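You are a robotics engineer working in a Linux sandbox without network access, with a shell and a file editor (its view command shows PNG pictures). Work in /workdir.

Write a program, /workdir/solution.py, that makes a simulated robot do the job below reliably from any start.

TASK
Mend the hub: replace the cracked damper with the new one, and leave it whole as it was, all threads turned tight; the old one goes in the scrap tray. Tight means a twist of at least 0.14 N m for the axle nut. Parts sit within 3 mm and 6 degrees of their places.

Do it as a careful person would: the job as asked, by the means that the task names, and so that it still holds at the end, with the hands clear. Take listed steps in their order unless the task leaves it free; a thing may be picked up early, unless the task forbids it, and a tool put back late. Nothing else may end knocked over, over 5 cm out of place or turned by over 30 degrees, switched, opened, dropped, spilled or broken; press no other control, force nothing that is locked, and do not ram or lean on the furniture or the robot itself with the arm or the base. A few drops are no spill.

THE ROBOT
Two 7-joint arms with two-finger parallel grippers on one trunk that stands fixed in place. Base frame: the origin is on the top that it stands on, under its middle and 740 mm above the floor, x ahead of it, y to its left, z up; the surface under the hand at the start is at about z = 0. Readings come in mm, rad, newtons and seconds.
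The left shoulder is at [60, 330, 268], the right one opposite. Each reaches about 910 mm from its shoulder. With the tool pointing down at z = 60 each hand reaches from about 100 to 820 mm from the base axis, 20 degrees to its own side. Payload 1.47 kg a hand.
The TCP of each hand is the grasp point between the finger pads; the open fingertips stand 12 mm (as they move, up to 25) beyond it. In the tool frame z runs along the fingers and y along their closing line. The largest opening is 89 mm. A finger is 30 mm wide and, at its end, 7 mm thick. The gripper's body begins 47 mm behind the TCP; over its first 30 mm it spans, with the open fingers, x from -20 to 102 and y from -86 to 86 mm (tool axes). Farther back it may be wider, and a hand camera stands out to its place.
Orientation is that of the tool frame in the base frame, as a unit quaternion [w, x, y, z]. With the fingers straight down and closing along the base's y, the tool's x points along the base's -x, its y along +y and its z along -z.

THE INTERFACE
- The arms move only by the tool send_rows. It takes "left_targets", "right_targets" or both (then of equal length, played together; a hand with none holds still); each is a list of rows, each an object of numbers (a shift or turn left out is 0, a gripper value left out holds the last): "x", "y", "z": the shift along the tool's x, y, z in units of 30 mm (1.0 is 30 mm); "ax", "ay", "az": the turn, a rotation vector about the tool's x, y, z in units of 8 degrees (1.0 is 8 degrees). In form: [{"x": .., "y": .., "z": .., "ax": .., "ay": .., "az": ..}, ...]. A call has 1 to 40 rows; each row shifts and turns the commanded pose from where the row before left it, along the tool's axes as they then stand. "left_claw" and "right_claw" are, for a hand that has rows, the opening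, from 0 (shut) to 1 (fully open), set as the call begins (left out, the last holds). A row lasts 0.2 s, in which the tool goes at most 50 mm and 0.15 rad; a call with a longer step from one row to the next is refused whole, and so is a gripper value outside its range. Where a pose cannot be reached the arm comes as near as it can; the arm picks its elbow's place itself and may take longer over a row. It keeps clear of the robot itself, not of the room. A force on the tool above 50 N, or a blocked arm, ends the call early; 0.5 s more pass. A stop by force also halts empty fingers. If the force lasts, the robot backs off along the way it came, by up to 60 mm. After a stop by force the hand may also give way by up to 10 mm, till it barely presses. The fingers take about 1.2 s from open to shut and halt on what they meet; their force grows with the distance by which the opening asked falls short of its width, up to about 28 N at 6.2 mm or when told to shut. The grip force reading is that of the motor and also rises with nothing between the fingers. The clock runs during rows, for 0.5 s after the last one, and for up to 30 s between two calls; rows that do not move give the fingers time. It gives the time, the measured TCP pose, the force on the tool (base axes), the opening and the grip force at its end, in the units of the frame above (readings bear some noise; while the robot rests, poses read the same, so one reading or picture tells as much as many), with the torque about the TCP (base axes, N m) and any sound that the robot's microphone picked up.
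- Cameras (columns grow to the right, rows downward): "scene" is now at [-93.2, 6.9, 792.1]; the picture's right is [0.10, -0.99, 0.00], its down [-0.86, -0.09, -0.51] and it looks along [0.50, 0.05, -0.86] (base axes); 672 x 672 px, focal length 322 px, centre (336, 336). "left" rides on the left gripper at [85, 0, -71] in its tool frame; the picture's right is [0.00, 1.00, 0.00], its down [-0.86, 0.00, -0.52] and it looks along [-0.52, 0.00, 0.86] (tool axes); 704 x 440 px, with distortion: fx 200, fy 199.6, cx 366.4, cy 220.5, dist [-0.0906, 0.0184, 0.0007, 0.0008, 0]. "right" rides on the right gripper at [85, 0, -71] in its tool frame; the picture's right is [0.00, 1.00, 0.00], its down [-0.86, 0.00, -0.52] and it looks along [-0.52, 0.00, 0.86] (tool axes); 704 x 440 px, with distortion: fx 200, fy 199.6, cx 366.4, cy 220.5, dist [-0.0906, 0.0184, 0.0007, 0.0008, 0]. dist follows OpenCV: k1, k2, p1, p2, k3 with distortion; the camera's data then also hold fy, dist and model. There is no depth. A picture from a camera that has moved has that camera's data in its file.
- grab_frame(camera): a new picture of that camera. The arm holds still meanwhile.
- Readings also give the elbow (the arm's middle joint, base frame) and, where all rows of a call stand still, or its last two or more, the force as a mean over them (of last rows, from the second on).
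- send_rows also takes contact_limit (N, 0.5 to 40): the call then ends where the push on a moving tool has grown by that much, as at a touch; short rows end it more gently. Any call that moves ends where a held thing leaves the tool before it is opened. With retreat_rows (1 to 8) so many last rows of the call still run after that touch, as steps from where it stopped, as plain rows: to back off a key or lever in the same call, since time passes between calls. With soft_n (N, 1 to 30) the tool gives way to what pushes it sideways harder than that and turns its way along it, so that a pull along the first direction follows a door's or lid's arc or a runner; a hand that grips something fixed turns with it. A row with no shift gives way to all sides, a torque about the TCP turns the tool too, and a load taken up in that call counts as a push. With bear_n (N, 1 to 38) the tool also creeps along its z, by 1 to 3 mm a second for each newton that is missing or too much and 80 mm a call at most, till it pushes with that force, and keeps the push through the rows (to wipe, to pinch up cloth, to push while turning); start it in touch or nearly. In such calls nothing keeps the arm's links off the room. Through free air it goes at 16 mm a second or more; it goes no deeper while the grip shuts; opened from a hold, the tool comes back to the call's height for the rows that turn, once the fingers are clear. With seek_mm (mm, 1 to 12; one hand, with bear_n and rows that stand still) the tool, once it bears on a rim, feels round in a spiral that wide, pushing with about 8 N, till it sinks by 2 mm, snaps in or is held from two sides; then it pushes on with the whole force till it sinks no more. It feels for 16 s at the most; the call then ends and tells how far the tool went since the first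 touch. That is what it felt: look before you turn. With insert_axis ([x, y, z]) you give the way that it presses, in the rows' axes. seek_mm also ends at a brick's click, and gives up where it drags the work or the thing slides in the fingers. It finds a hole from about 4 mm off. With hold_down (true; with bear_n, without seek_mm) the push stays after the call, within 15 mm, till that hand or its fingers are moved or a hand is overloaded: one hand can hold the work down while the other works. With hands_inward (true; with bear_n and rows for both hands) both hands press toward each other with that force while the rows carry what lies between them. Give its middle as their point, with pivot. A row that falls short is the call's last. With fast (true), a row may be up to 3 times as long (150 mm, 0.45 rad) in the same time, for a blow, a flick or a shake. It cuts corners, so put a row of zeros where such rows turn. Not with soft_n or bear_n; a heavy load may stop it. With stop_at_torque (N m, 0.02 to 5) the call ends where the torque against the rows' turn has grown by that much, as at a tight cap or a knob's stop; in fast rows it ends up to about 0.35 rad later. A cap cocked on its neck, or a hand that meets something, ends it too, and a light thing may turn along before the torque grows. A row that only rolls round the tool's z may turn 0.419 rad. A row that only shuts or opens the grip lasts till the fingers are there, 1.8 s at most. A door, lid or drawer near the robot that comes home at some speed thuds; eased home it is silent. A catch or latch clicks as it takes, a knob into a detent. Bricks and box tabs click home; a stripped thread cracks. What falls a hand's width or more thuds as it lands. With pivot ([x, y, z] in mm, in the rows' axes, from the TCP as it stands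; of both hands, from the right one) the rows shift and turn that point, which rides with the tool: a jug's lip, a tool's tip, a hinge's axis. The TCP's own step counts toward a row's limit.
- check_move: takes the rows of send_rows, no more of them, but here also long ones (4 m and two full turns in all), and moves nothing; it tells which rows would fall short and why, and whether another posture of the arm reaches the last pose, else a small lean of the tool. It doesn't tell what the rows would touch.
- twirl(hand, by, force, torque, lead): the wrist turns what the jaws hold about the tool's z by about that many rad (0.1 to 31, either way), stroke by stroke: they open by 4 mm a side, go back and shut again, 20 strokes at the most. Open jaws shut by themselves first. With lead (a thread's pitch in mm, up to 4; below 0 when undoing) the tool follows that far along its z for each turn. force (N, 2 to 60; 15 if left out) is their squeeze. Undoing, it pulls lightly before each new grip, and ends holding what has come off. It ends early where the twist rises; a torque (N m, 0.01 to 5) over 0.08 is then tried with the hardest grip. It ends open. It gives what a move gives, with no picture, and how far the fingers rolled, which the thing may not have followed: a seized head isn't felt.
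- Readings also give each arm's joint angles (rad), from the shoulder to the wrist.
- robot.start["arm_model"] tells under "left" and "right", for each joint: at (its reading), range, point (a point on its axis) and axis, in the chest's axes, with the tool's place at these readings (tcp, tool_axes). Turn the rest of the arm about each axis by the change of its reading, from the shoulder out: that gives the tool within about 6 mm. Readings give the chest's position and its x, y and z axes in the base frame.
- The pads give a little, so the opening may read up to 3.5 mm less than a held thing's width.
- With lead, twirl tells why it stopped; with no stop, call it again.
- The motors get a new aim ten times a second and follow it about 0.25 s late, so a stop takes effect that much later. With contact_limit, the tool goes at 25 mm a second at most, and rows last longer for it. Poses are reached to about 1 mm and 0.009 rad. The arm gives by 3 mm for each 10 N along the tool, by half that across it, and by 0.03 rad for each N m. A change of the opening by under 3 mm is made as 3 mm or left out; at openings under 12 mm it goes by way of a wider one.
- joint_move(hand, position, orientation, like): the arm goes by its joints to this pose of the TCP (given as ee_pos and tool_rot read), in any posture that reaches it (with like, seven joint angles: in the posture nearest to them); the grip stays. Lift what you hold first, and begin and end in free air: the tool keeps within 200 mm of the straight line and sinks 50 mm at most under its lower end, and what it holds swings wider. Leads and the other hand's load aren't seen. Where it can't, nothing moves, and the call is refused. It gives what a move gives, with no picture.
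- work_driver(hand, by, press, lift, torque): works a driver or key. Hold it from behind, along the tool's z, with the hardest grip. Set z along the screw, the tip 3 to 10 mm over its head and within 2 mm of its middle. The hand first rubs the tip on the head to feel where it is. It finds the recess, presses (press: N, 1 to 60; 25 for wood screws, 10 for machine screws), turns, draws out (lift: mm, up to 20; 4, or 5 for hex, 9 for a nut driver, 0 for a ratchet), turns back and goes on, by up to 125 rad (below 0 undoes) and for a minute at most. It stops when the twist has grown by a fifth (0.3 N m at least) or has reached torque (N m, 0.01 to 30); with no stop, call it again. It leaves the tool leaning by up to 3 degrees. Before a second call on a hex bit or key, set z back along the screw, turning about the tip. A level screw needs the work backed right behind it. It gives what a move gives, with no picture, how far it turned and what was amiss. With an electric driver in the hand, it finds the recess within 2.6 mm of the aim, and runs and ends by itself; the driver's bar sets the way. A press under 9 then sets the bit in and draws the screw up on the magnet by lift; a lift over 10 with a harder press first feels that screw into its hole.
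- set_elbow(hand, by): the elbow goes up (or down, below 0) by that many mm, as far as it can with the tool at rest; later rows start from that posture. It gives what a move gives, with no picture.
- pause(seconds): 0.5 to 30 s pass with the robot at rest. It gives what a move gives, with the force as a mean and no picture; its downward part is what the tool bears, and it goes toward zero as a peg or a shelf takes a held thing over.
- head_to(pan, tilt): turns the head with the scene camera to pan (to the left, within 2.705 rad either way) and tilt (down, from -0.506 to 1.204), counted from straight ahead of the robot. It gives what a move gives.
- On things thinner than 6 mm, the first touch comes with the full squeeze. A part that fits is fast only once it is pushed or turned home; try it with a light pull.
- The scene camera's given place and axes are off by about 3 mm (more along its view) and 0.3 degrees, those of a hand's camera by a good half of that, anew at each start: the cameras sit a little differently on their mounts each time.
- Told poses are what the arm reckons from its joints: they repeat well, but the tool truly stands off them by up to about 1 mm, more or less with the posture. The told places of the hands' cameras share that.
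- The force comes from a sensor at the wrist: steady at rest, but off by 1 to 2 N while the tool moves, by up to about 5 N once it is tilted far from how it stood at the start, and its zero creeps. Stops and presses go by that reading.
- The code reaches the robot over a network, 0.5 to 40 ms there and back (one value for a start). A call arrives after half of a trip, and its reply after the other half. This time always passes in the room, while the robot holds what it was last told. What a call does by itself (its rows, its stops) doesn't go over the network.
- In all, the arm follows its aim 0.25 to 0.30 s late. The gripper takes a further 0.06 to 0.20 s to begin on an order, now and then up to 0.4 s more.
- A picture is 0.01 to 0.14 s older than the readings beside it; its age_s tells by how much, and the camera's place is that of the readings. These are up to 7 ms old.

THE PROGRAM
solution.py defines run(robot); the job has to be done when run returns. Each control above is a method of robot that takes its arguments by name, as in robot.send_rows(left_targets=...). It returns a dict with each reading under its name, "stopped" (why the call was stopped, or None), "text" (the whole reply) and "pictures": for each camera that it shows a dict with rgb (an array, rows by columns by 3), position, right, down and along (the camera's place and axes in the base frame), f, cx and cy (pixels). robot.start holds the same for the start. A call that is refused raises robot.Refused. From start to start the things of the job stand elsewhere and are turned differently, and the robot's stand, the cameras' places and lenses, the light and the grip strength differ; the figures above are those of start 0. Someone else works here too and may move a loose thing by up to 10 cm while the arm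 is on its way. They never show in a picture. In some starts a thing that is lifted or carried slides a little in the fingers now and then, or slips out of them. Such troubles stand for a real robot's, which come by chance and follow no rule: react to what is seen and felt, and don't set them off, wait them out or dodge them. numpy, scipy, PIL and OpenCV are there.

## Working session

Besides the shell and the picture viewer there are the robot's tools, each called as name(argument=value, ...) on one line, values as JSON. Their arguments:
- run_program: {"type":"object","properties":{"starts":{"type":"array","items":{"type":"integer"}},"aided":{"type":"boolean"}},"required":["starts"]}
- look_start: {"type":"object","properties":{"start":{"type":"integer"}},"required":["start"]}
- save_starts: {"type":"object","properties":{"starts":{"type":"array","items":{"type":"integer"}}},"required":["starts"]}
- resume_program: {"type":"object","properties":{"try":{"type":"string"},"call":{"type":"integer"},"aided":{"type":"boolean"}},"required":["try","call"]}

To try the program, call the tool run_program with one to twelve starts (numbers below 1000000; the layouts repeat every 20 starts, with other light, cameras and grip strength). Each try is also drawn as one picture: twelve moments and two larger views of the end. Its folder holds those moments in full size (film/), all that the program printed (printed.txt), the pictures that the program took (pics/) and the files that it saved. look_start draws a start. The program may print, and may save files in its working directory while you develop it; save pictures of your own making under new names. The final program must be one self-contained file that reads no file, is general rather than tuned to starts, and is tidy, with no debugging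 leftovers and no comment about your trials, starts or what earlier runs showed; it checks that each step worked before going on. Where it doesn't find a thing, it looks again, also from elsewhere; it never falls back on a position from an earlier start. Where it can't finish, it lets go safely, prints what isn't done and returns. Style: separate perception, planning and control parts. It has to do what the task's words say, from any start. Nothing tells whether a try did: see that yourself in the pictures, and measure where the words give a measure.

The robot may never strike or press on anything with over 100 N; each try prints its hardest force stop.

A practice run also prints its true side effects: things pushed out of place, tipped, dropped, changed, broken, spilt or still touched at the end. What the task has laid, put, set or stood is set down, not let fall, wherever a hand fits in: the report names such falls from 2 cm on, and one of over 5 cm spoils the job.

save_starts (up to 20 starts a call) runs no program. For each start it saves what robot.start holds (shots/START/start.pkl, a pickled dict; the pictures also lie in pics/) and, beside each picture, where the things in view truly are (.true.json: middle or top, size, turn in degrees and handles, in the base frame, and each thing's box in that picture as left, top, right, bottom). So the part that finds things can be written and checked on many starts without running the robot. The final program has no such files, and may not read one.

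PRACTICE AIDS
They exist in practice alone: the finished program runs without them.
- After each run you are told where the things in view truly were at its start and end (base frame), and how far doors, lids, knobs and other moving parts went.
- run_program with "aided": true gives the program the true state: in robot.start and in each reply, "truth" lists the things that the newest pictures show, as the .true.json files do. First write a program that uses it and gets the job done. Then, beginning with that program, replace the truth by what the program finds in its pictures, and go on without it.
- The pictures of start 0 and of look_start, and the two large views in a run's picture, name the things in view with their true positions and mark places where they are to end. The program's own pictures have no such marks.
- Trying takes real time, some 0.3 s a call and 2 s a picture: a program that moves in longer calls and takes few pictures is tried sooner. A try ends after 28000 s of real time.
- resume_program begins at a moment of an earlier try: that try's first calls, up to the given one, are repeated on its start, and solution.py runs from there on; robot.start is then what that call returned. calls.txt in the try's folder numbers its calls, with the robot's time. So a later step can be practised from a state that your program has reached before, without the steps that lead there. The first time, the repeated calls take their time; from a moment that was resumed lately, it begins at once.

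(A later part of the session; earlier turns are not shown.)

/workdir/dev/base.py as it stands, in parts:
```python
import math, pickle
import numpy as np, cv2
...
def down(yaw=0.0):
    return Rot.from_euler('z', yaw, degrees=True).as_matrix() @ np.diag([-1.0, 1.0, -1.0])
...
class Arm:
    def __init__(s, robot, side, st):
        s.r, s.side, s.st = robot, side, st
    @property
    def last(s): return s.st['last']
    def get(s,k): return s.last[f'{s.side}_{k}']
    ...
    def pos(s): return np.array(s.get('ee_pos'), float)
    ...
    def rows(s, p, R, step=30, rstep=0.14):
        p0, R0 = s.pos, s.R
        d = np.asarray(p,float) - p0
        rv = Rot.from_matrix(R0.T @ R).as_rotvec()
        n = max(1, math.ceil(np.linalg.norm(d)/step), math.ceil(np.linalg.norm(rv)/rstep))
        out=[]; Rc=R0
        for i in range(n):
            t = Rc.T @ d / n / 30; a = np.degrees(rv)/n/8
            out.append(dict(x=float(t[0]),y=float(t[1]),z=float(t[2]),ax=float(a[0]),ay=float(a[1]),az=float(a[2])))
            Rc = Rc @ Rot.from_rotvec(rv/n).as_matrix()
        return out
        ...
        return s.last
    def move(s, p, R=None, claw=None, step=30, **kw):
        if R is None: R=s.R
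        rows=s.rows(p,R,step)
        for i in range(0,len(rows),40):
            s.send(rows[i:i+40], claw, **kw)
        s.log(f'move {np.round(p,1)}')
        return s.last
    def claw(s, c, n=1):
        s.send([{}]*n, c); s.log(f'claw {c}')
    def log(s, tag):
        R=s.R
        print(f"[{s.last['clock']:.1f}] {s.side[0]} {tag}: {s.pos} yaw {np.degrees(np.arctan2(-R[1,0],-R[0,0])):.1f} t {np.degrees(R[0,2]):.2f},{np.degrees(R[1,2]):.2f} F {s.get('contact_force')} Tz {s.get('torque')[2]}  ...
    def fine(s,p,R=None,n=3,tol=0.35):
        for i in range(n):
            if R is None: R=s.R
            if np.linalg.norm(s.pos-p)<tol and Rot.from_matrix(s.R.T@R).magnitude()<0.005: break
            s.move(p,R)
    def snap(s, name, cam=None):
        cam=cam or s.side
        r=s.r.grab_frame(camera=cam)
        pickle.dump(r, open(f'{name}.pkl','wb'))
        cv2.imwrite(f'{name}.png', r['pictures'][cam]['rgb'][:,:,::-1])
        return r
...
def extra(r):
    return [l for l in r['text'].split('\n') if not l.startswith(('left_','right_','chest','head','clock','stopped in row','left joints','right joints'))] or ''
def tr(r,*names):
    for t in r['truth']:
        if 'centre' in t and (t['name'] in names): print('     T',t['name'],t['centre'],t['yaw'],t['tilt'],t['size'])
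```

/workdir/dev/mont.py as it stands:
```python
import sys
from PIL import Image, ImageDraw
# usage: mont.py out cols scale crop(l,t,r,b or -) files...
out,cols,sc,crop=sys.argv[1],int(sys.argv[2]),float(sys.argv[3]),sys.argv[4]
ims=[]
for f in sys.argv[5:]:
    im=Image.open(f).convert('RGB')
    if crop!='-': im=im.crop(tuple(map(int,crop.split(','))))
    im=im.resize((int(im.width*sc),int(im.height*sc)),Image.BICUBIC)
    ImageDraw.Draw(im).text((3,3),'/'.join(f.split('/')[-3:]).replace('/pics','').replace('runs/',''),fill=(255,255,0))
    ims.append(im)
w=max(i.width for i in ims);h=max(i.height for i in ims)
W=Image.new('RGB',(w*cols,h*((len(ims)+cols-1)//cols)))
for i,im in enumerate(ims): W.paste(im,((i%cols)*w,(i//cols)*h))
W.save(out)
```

View /workdir/pics/m.png

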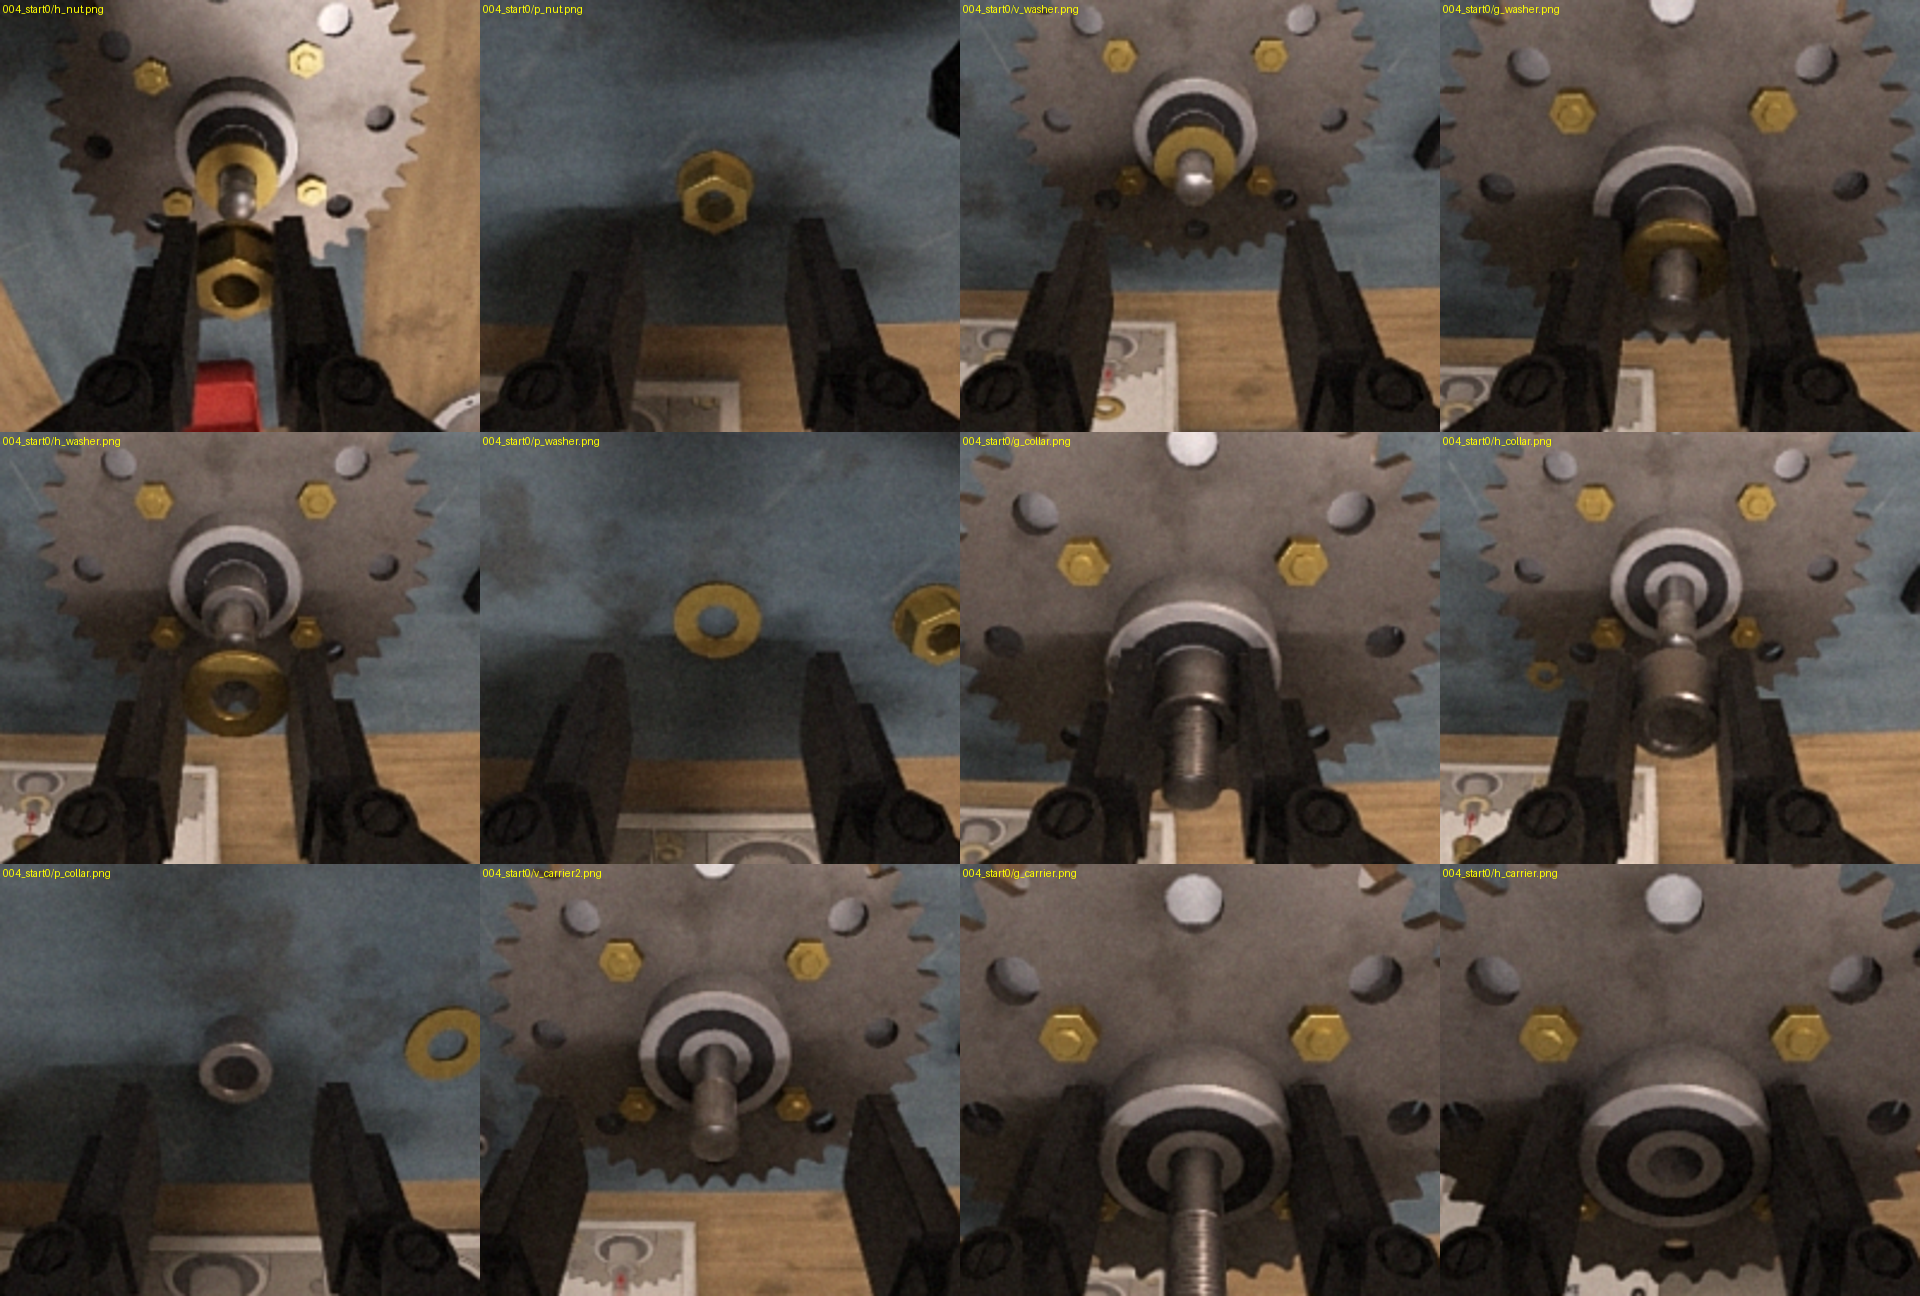

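View /workdir/pics/m2.png

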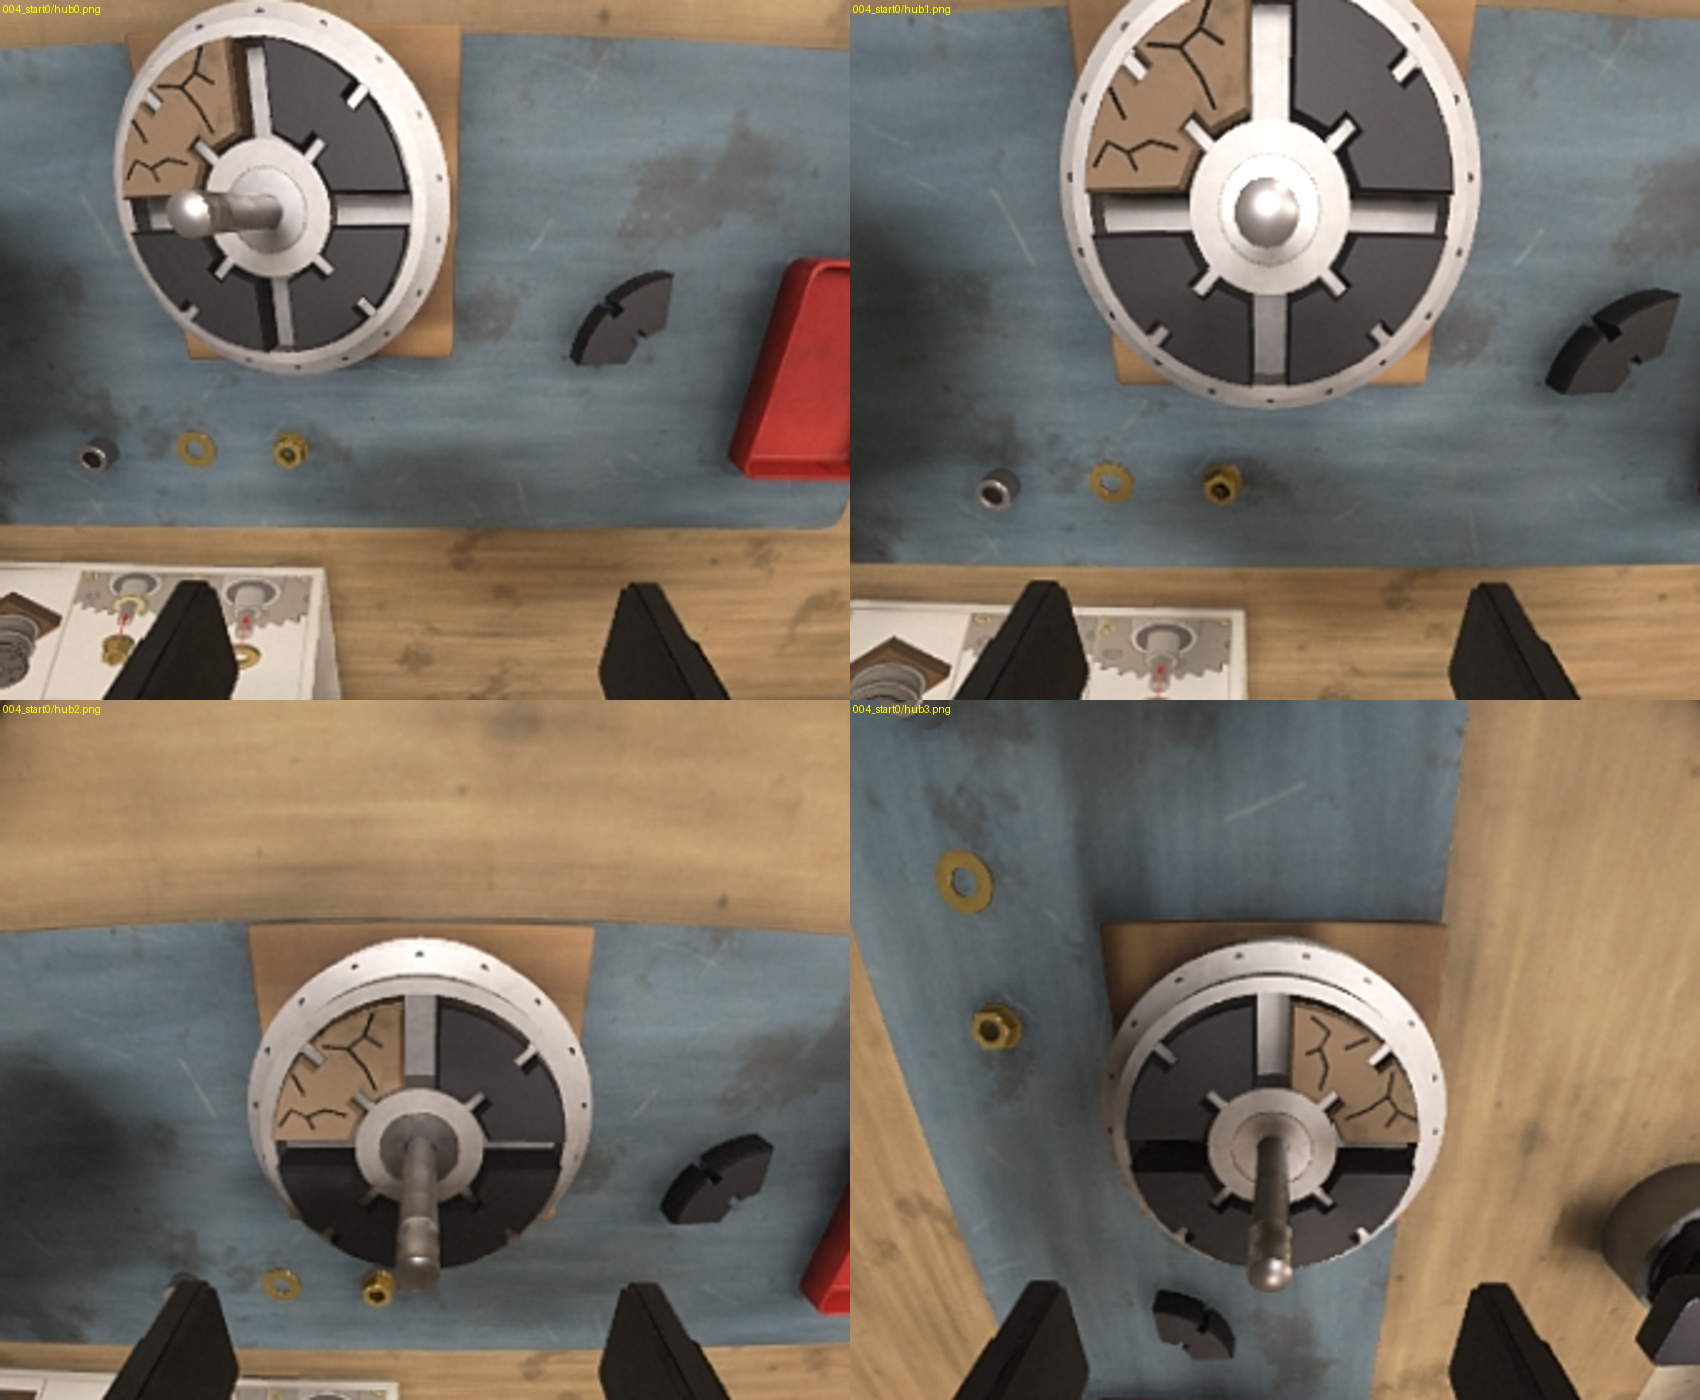

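```bash
cd /workdir; python3 - <<'E'
s=open('dev/base.py').read()
s=s.replace("import math, pickle","import math, pickle, builtins\n_LOG=open('log.txt','w')\ndef print(*a):\n    builtins.print(*a,file=_LOG); _LOG.flush()")
s=s.replace("'stopped in row',","'stopped in row','stops so far',")
open('dev/base.py','w').write(s)
E
cat > dev/e4.py <<'E'
def look(cam_pos, target, roll=0):
    a=np.array(target,float)-cam_pos; a/=np.linalg.norm(a)
    # camera upside down: picture's down points up, so the fingers stay above the view
    r=np.cross(a,[0,0,1.0]); r/=np.linalg.norm(r)
    if roll: r=-r
    d=np.cross(a,r)
    C=np.array([[0,1,0],[-0.856,0,-0.517],[-0.517,0,0.856]]).T
    R=np.column_stack([r,d,a])@C.T
    u,_,vt=np.linalg.svd(R); R=u@vt
    return np.array(cam_pos,float)-R@[85,0,-71],R
def run(robot):
    st={'last':robot.start}
    A=Arm(robot,'right',st); L=Arm(robot,'left',st)
    st['last']=robot.pause(seconds=0.5); A.log('start')
    hx,hy=284,-105
    L.move([hx,hy+200,260],down(-45))
    L.move([hx,hy+200,260],down(-90),claw=0.4)
    p,R=look(np.array([hx,hy+160,150.]),[hx,hy,40],1)
    print(p,R)
    L.move(p+[0,40,60],R); L.move(p,R); L.snap('s0')
    A.move([hx,hy-100,300],down(0))
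    A.move([hx,hy-20,310],down(0))
    L.snap('s1')
    A.snap('sc','scene')
    p,R=look(np.array([hx,hy+170,190.]),[hx,hy,150],1)
    L.move(p,R); L.snap('s2')
    A.move(A.pos,down(-45)); L.snap('s3')
E
cat dev/base.py dev/e4.py > solution.py; python3 - <<'E'
exec(open('/workdir/solution.py').read().replace("open('log.txt','w')","open('/dev/stdout','w')"))
np.set_printoptions(precision=2,suppress=True)
for r in (0,1):
  print(*look(np.array([284,-105+160,150.]),[284,-105,40],r))
  print(*look(np.array([284,-105+170,190.]),[284,-105,150],r))
E
```

```text
[284.   -10.87  60.96] [[ 0.   -1.    0.  ]
 [-0.06 -0.   -1.  ]
 [ 1.    0.   -0.06]]
[284.   -28.68 130.92] [[ 0.   -1.   -0.  ]
 [ 0.31  0.   -0.95]
 [ 0.95  0.    0.31]]
[284.   -51.72 120.38] [[ 0.    1.   -0.  ]
 [ 0.91  0.   -0.41]
 [-0.41  0.   -0.91]]
[284.   -45.19 201.11] [[ 0.    1.   -0.  ]
 [ 0.7  -0.   -0.71]
 [-0.71 -0.   -0.7 ]]
```

```bash
cd /workdir; cat > dev/vis.py <<'E'
import numpy as np, cv2, pickle, json
class View:
    def __init__(s,p):
        s.rgb=np.asarray(p['rgb']); s.c=np.array(p['position'],float)
        R=np.column_stack([p['right'],p['down'],p['along']]).astype(float)
        u,_,vt=np.linalg.svd(R); s.R=u@vt
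        s.fx=p['f']; s.fy=p.get('fy',p['f']); s.cx=p['cx']; s.cy=p['cy']
        s.dist=np.array(p.get('dist',[0]*5),float)
    def project(s,P):
        q=(np.asarray(P,float)-s.c)@s.R
        x=q[...,0]/q[...,2]; y=q[...,1]/q[...,2]
        k1,k2,p1,p2,k3=s.dist; r2=x*x+y*y; g=1+r2*(k1+r2*(k2+r2*k3))
        return np.stack([s.fx*(x*g+2*p1*x*y+p2*(r2+2*x*x))+s.cx, s.fy*(y*g+p1*(r2+2*y*y)+2*p2*x*y)+s.cy],-1)
    def ray(s,uv):
        K=np.array([[s.fx,0,s.cx],[0,s.fy,s.cy],[0,0,1]])
        xy=cv2.undistortPoints(np.array(uv,float).reshape(-1,1,2),K,s.dist).reshape(-1,2)
        d=np.c_[xy,np.ones(len(xy))]@s.R.T
        return d/np.linalg.norm(d,axis=1,keepdims=True)
    def plan(s,cx,cy,z,half,res):
        g=np.arange(-half,half+res/2,res)
        X,Y=np.meshgrid(cx-g,cy-g,indexing='ij')
        uv=s.project(np.stack([X,Y,np.full_like(X,z)],-1)).astype(np.float32)
        return cv2.remap(s.rgb,uv[...,0],uv[...,1],cv2.INTER_CUBIC)
def load(f):
    r=pickle.load(open(f,'rb')); return View(list(r['pictures'].values())[0])
def loadpng(f):
    p=json.load(open(f[:-4]+'.json')); p['rgb']=cv2.imread(f)[:,:,::-1].copy(); return View(p)
def save(f,im): cv2.imwrite(f,np.ascontiguousarray(im[:,:,::-1]))
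E
cat > dev/t1.py <<'E'
import sys; sys.path.insert(0,'dev')
from vis import *
V=[load(f'runs/004_start0/hub{i}.pkl') for i in range(4)]
def score(z,mask):
    I=[cv2.GaussianBlur(np.log(v.plan(284,-105,z,75,0.5).mean(2)+20),(0,0),1.2) for v in V]
    G=[np.stack([cv2.Sobel(i,-1,1,0),cv2.Sobel(i,-1,0,1)],-1)[mask].ravel() for i in I]
    G=[g/np.linalg.norm(g) for g in G]
    return np.mean([G[i]@G[j] for i in range(4) for j in range(i)])
g=np.arange(-75,75.1,0.5); X,Y=np.meshgrid(-g,-g,indexing='ij'); r=np.hypot(X,Y)
for name,m in dict(crack=(X<-12)&(Y<-12)&(r>32)&(r<52),boss=(r>20)&(r<27),inner=(r>10)&(r<17),rim=(r>59)&(r<64),fl=(r>64)&(r<72)).items():
    zs=np.arange(80,125,1.0); sc=np.array([score(z,m) for z in zs]); o=np.argsort(-sc)[:3]
    print(name,zs[o],sc[o].round(2))
ims=[V[1].plan(284,-105,112,75,0.2),V[2].plan(284,-105,112,75,0.2)]
for im in ims:
    for k in range(-70,71,10):
        p=int((75+k)/0.2); im[p,::6]=(255,0,0); im[::6,p]=(255,0,0)
save('pics/m.png',np.hstack(ims))
E
python3 dev/t1.py
```

```text
crack [113. 112. 111.] [0.43 0.43 0.32]
boss [107. 106. 108.] [0.42 0.41 0.4 ]
inner [88. 87. 89.] [0.08 0.08 0.08]
rim [107. 108. 106.] [0.42 0.41 0.4 ]
fl [87. 88. 89.] [0.14 0.14 0.13]
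```

View /workdir/pics/m.png

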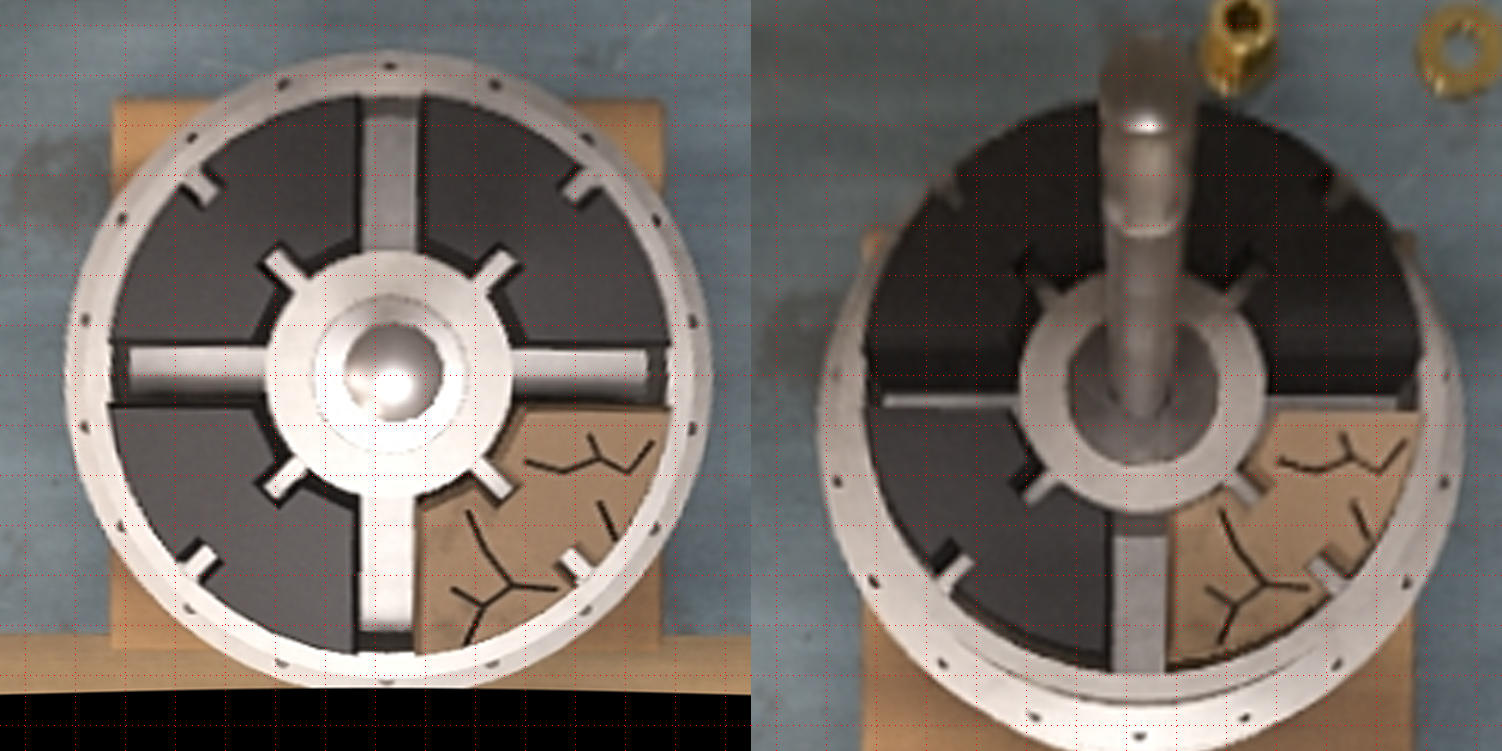

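```bash
cd /workdir; cat >> dev/base.py <<'E'
def ext(w): return 25.2-60+math.sqrt(3600-((w-14)/2)**2)
E
cat > dev/e5.py <<'E'
def run(robot):
    st={'last':robot.start}
    A=Arm(robot,'right',st); L=Arm(robot,'left',st)
    st['last']=robot.pause(seconds=0.5); A.log('start')
    hx,hy=284,-105
    L.move([hx+30,hy+20,250],down(90)); L.move([hx+30,hy+10,220],down(45)); L.snap('under')
    L.move([hx,hy+100,260],down(45))
    A.move([hx+60,hy-220,270],down(0))
    A.move([hx+60,hy-220,95],down(0))
    A.move([hx+60,hy-220,70],down(0),step=2,contact_limit=9)
    A.claw(0.75); A.move([hx+60,hy-220,130],down(0)); tr(A.snap('p_carrier'),'sprocket carrier')
    A.move([hx+60,hy-320,300],down(0))
    ang=np.radians(-135); u=np.array([np.cos(ang),np.sin(ang),0]); c=np.array([hx,hy,0.])
    Y=down(45)
    p=c+u*54
    L.move(p+[0,0,230],Y,claw=0.91); L.snap('o1')
    L.move(p+[0,0,135],Y); L.fine(p+[0,0,135],Y); L.snap('o2')
    L.move(p+[0,0,115],Y,step=2,contact_limit=3); L.snap('o3')
    z=L.pos[2]+ext(72)-ext(L.get('gripper_width'))+0.5
    L.fine(p+[0,0,z],Y)
    L.claw(0.0); tr(L.snap('o4'),'cracked damper')
    for k in (3,6,10,15,22,30):
        L.move(p+[0,0,z+k],Y,step=2); tr(L.snap(f'o5_{k}'),'cracked damper')
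    L.snap('sc','scene')
E
cat dev/base.py dev/e5.py > solution.py; tail -2 runs/004_start0/calls.txt
```

```text
92 303.0 s send_rows
93 303.0 s check_move
```

resume_program(try="004_start0", call=92, aided=true)

```text
start 0: the program ran to its end; ended at 339 s after 38 calls; force stops 1, the hardest at 50 N; side effects: hub cracked is still touched; picture: runs/005_start0/film.png
truly, at the start (base frame, mm): damper middle [343.0, 78.0, 24.0], turned -132.0 degrees; sprocket carrier middle [284.0, -105.0, 119.0], turned -90.0 degrees; axle collar middle [284.0, -105.0, 156.0], turned -90.0 degrees; axle washer middle [284.0, -105.0, 166.0], turned -90.0 degrees; axle nut middle [284.0, -105.0, 174.0], turned -90.0 degrees; scrap tray top [372.0, 225.0, 16.0], turned -90.0 degrees; scrap tray middle [372.0, 225.0, 26.0], turned -90.0 degrees; wheel hub middle [284.0, -105.0, 98.0], turned -90.0 degrees; hub board middle [352.0, -105.0, 10.0], turned -90.0 degrees; blue work t-shirt middle [318.0, 443.0, 43.0], its own corners (two of the hem, then the upper outer ends) [[434.0, 409.0, 2.0], [364.0, 551.0, 2.0], [314.0, 521.0, 9.0], [343.0, 401.0, 1.0]], the middle of its top edge [251.0, 547.0, 5.0], 12% lying open
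truly, at the end (base frame, mm): damper middle [343.0, 78.0, 24.0], turned -132.0 degrees; damper middle [312.0, -133.0, 100.0], turned -45.0 degrees; damper middle [312.0, -77.0, 100.0], turned 45.0 degrees; damper middle [256.0, -77.0, 100.0], turned 135.0 degrees; sprocket carrier middle [344.0, -325.0, 40.0], turned -90.0 degrees; axle collar middle [434.0, -275.0, 21.0], turned -91.0 degrees; axle washer middle [434.0, -205.0, 13.0], turned -90.0 degrees; axle nut middle [433.0, -136.0, 19.0], turned -60.0 degrees; cracked damper middle [256.0, -134.0, 129.0], turned -135.0 degrees; scrap tray top [372.0, 225.0, 16.0], turned -90.0 degrees; wheel hub middle [284.0, -105.0, 98.0], turned -90.0 degrees; hub board middle [352.0, -105.0, 10.0], turned -90.0 degrees; hub leaflet middle [642.0, -336.0, 133.0], turned -91.0 degrees; scrap tray middle [372.0, 225.0, 26.0], turned -90.0 degrees
```

```bash
cd /workdir; R=$(ls -d runs/*|tail -1); echo $R; sed -e 's/: the force on the tool.*/ CONTACT/' $R/log.txt | cut -c1-170;  python3 dev/mont.py pics/m.png 3 2.4 236,110,496,330 $R/{under,p_carrier,o1,o2,o4,o5_6,o5_15,o5_30}.png; tail -1 $R/calls.txt
```

```text
runs/005_start0
[304.0] r start: [ 285.3 -305.1  268.9] yaw 0.2 t -0.00,0.34 F [0.2, -0.6, -6.7] Tz 0.01 w 47.1 g 28.3 j7 -2.077  
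[305.8] l move [314 -85 250]: [312.4 -84.6 250.1] yaw 89.9 t -0.00,-0.16 F [0.1, -0.1, -0.2] Tz 0.02 w 88.7 g 0.1 j7 -0.553  
[307.5] l move [314 -95 220]: [314.8 -95.  220.2] yaw 45.0 t -0.39,0.34 F [-0.3, -0.2, 0.2] Tz 0.01 w 88.7 g 0.0 j7 -1.337  
[309.0] l move [284  -5 260]: [283.8  -4.4 259.9] yaw 44.9 t 0.13,-0.32 F [-0.1, 0.0, 0.0] Tz 0.02 w 88.7 g 0.0 j7 -1.333  
[310.2] r move [ 344 -325  270]: [ 343.8 -324.6  270. ] yaw -0.3 t -0.12,-0.23 F [0.0, -0.8, -6.9] Tz 0.0 w 47.1 g 27.6 j7 -2.162  
[312.0] r move [ 344 -325   95]: [ 343.7 -325.4   95.2] yaw 0.1 t -0.11,-0.23 F [0.0, -1.0, -6.6] Tz 0.0 w 47.1 g 27.7 j7 -2.169  
[315.1] r move [ 344 -325   70]: [ 344.  -324.9   77. ] yaw 0.2 t -0.12,0.34 F [-0.4, -0.7, -5.8] Tz 0.02 w 47.1 g 27.1 j7 -2.178 stopped in row 13 (right hand) CONTACT
[316.3] r claw 0.75: [ 343.9 -324.9   76.9] yaw 0.2 t 0.46,0.34 F [0.2, -1.0, 0.2] Tz 0.0 w 67.3 g 0.1 j7 -2.178  
[317.3] r move [ 344 -325  130]: [ 344.2 -324.5  130.4] yaw 0.1 t 0.00,-0.11 F [0.4, -0.9, 0.2] Tz 0.0 w 67.3 g 0.0 j7 -2.169  
     T sprocket carrier [344.0, -325.0, 40.0] -90.0 0 [152.0, 152.0, 55.0]
[319.4] r move [ 344 -425  300]: [ 344.6 -425.3  299.4] yaw -0.3 t -0.23,0.00 F [0.1, -0.7, -0.2] Tz 0.0 w 67.3 g 0.0 j7 -2.438  
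[321.0] l move [ 245.8 -143.2  230. ]: [ 244.9 -143.6  230.5] yaw 44.9 t 0.17,0.19 F [-0.1, 0.0, 0.2] Tz 0.02 w 80.8 g 0.1 j7 -1.164  
[322.5] l move [ 245.8 -143.2  135. ]: [ 246.3 -142.6  134.4] yaw 45.0 t 0.00,0.00 F [0.0, 0.3, -0.1] Tz 0.02 w 80.8 g 0.0 j7 -1.173  
[323.2] l move [ 245.8 -143.2  135. ]: [ 245.6 -143.8  135.5] yaw 45.0 t 0.04,-0.11 F [0.2, 0.0, 0.1] Tz 0.02 w 80.8 g 0.1 j7 -1.169  
[324.0] l move [ 245.8 -143.2  135. ]: [ 245.6 -143.5  134.4] yaw 45.0 t 0.04,-0.11 F [-0.1, -0.2, 0.0] Tz 0.03 w 80.8 g 0.0 j7 -1.169  
[324.8] l move [ 245.8 -143.2  135. ]: [ 246.5 -142.2  135.6] yaw 45.0 t 0.04,-0.11 F [-0.1, -0.2, -0.1] Tz 0.02 w 80.8 g 0.0 j7 -1.173  
[327.7] l move [ 245.8 -143.2  115. ]: [ 245.8 -143.2  118.1] yaw 45.0 t 0.04,-0.11 F [0.0, -0.3, 0.7] Tz 0.02 w 81.1 g 0.6 j7 -1.171 stopped in row 11 (left hand) CONTAC
[328.5] l move [ 245.8 -143.2  121.4]: [ 245.4 -143.3  121.2] yaw 45.0 t -0.60,0.25 F [0.0, -0.1, -0.1] Tz 0.02 w 80.8 g 0.1 j7 -1.176  
[329.3] l move [ 245.8 -143.2  121.4]: [ 245.7 -143.5  121.4] yaw 45.0 t 0.04,-0.11 F [0.2, -0.1, -0.1] Tz 0.01 w 80.8 g 0.1 j7 -1.169  
[331.1] l claw 0.0: [ 245.8 -143.7  122.6] yaw 45.0 t 0.04,-0.11 F [-0.3, 0.5, 2.6] Tz 0.02 w 69.9 g 26.5 j7 -1.168  
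     T cracked damper [256.0, -133.0, 100.0] -135.0 0 [35.0, 73.0, 24.0]
[331.9] l move [ 245.8 -143.2  124.4]: [ 245.9 -143.5  122.8] yaw 45.0 t 0.09,-0.21 F [0.9, -3.1, -1.6] Tz 0.02 w 69.9 g 26.2 j7 -1.169  
     T cracked damper [256.0, -133.0, 100.0] -135.0 0 [35.0, 73.0, 24.0]
[333.2] l move [ 245.8 -143.2  127.4]: [ 246.8 -142.6  126.6] yaw 45.0 t 0.12,0.30 F [2.3, -2.0, -1.9] Tz 0.03 w 69.9 g 26.4 j7 -1.164  
     T cracked damper [257.0, -132.0, 104.0] -135.0 0 [35.0, 73.0, 24.0]
[334.4] l move [ 245.8 -143.2  131.4]: [ 246.4 -142.7  131.3] yaw 45.2 t 0.17,0.19 F [3.3, -2.9, -3.6] Tz 0.03 w 69.5 g 26.3 j7 -1.161  
     T cracked damper [256.0, -132.0, 109.0] -135.0 0 [35.0, 73.0, 24.0]
[335.6] l move [ 245.8 -143.2  136.4]: [ 245.6 -143.   137. ] yaw 44.8 t 0.02,-0.36 F [3.2, -2.5, -2.0] Tz 0.04 w 69.5 g 26.1 j7 -1.175  
     T cracked damper [256.0, -133.0, 114.0] -136.0 0 [35.0, 73.0, 24.0]
[337.1] l move [ 245.8 -143.2  143.4]: [ 244.1 -143.2  144.3] yaw 44.7 t -0.09,0.21 F [-0.2, 0.1, -0.5] Tz 0.03 w 69.9 g 27.4 j7 -1.171  
     T cracked damper [254.0, -133.0, 122.0] -136.0 0 [35.0, 73.0, 24.0]
[338.6] l move [ 245.8 -143.2  151.4]: [ 246.1 -143.9  151.2] yaw 45.2 t -0.19,0.17 F [-0.1, -0.1, -0.3] Tz 0.01 w 69.9 g 26.4 j7 -1.164  
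     T cracked damper [256.0, -134.0, 129.0] -135.0 0 [35.0, 73.0, 24.0]
130 338.6 s grab_frame
```

View /workdir/pics/m.png

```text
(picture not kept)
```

```bash
cd /workdir; python3 - <<'E'
s=open('dev/base.py').read()
s=s.replace("s.r, s.side, s.st = robot, side, st","s.r, s.side, s.st = robot, side, st; s.cp=None")
s=s.replace("p0, R0 = s.pos, s.R","p0, R0 = (s.pos, s.R) if s.cp is None else (s.cp,s.cR)")
s=s.replace("""        s.log(f'move {np.round(p,1)}')""","""        if s.last['stopped']: s.cp,s.cR=s.pos,s.R
        else:
            s.cp,s.cR=np.array(p,float),R
            if not kw:
                s.cp=s.cp+0.25*(s.pos-s.cp); s.cR=s.cR@Rot.from_rotvec(0.25*Rot.from_matrix(s.cR.T@s.R).as_rotvec()).as_matrix()
        if not quiet: s.log(f'move {np.round(p,1)}')""").replace("step=30, **kw):","step=30, quiet=False, **kw):")
open('dev/base.py','w').write(s)
E
cat > dev/e6.py <<'E'
def run(robot):
    st={'last':robot.start}
    A=Arm(robot,'right',st); L=Arm(robot,'left',st)
    st['last']=robot.pause(seconds=0.5); L.log('start')
    hx,hy=284,-105
    ang=np.radians(-135); u=np.array([np.cos(ang),np.sin(ang),0]); c=np.array([hx,hy,0.]); v=np.cross([0,0,1],u)
    p=c+u*54
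    for du,dv,dy in [(0,0,0),(1,0,0),(-1,0,0),(0,1,0),(0,-1,0),(2,0,0),(-2,0,0),(0,2,0),(0,-2,0),(0,0,2),(0,0,-2),(0,0,4),(3,0,0),(-3,0,0),(0,3,0)]:
        Y=down(45+dy); q=p+u*du+v*dv
        L.move(q+[0,0,144],Y,quiet=True)
        L.move(q+[0,0,121],Y,step=3,contact_limit=8,quiet=True); L.log(f'ins {du} {dv} {dy}')
        L.move([*L.pos[:2],144],Y,step=5,quiet=True)
    tr(L.snap('end'),'cracked damper')
    T=np.array([372,225,0.]); Y=down(45)
    L.move(p+[0,0,235],Y); L.snap('hub_empty')
    L.move(T+[0,0,235],down(0)); L.snap('tray0'); L.move(T+[0,0,75],down(0)); L.snap('tray1')
    L.move(T+[0,0,40],down(0),step=3,contact_limit=3); L.claw(0.9); L.move(T+[0,0,100],down(0)); tr(L.snap('tray2'),'cracked damper')
    d=np.array([343,78,0.]); a=np.radians(-132); e=np.array([np.cos(a),np.sin(a),0]); Y=down(48); q=d+e*14
    L.move(q+[0,0,200],Y,claw=0.93); L.snap('new0'); L.move(q+[0,0,90],Y); L.snap('new1'); L.move(q+[0,0,46.5],Y); L.snap('new2'); L.claw(0); L.snap('new3')
    L.move(q+[0,0,80],Y,step=10); L.move(q+[0,0,235],Y); tr(L.snap('new4'),'damper')
    Y=down(45); L.move(p+[0,0,235],Y); L.move(p+[0,0,150],Y); L.snap('new5')
    L.move(p+[0,0,118],Y,step=3,contact_limit=8); L.claw(0.91); L.move(p+[0,0,235],Y); tr(L.snap('new6'),'damper')
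    L.move([330,330,400],down(0))
E
cat dev/base.py dev/e6.py > solution.py
```

```text
(no output)
```

resume_program(try="005_start0", call=130, aided=true)

```text
start 0: the program ran to its end; ended at 432 s after 76 calls; force stops 0; side effects: hub cracked was dropped, not set down; picture: runs/006_start0/film.png
truly, at the start (base frame, mm): damper middle [343.0, 78.0, 24.0], turned -132.0 degrees; sprocket carrier middle [284.0, -105.0, 119.0], turned -90.0 degrees; axle collar middle [284.0, -105.0, 156.0], turned -90.0 degrees; axle washer middle [284.0, -105.0, 166.0], turned -90.0 degrees; axle nut middle [284.0, -105.0, 174.0], turned -90.0 degrees; scrap tray top [372.0, 225.0, 16.0], turned -90.0 degrees; scrap tray middle [372.0, 225.0, 26.0], turned -90.0 degrees; wheel hub middle [284.0, -105.0, 98.0], turned -90.0 degrees; hub board middle [352.0, -105.0, 10.0], turned -90.0 degrees; blue work t-shirt middle [318.0, 443.0, 43.0], its own corners (two of the hem, then the upper outer ends) [[434.0, 409.0, 2.0], [364.0, 551.0, 2.0], [314.0, 521.0, 9.0], [343.0, 401.0, 1.0]], the middle of its top edge [251.0, 547.0, 5.0], 12% lying open
truly, at the end (base frame, mm): damper middle [312.0, -133.0, 100.0], turned -45.0 degrees; damper middle [312.0, -77.0, 100.0], turned 45.0 degrees; damper middle [256.0, -77.0, 100.0], turned 135.0 degrees; sprocket carrier middle [344.0, -325.0, 40.0], turned -90.0 degrees; axle collar middle [434.0, -275.0, 21.0], turned -91.0 degrees; axle washer middle [434.0, -205.0, 13.0], turned -90.0 degrees; axle nut middle [433.0, -136.0, 19.0], turned -60.0 degrees; cracked damper middle [320.0, 26.0, 46.0], turned -141.0 degrees; scrap tray top [333.0, 66.0, 40.0], turned -42.0 degrees; hub leaflet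 middle [642.0, -336.0, 133.0], turned -91.0 degrees; blue work t-shirt middle [318.0, 443.0, 43.0], its own corners (two of the hem, then the upper outer ends) [[434.0, 409.0, 2.0], [364.0, 551.0, 2.0], [314.0, 521.0, 9.0], [343.0, 401.0, 1.0]], the middle of its top edge [251.0, 547.0, 5.0], 12% lying open; wheel hub middle [284.0, -105.0, 98.0], turned -90.0 degrees; hub board middle [352.0, -105.0, 10.0], turned -90.0 degrees; scrap tray middle [331.0, 63.0, 50.0], turned -42.0 degrees
```

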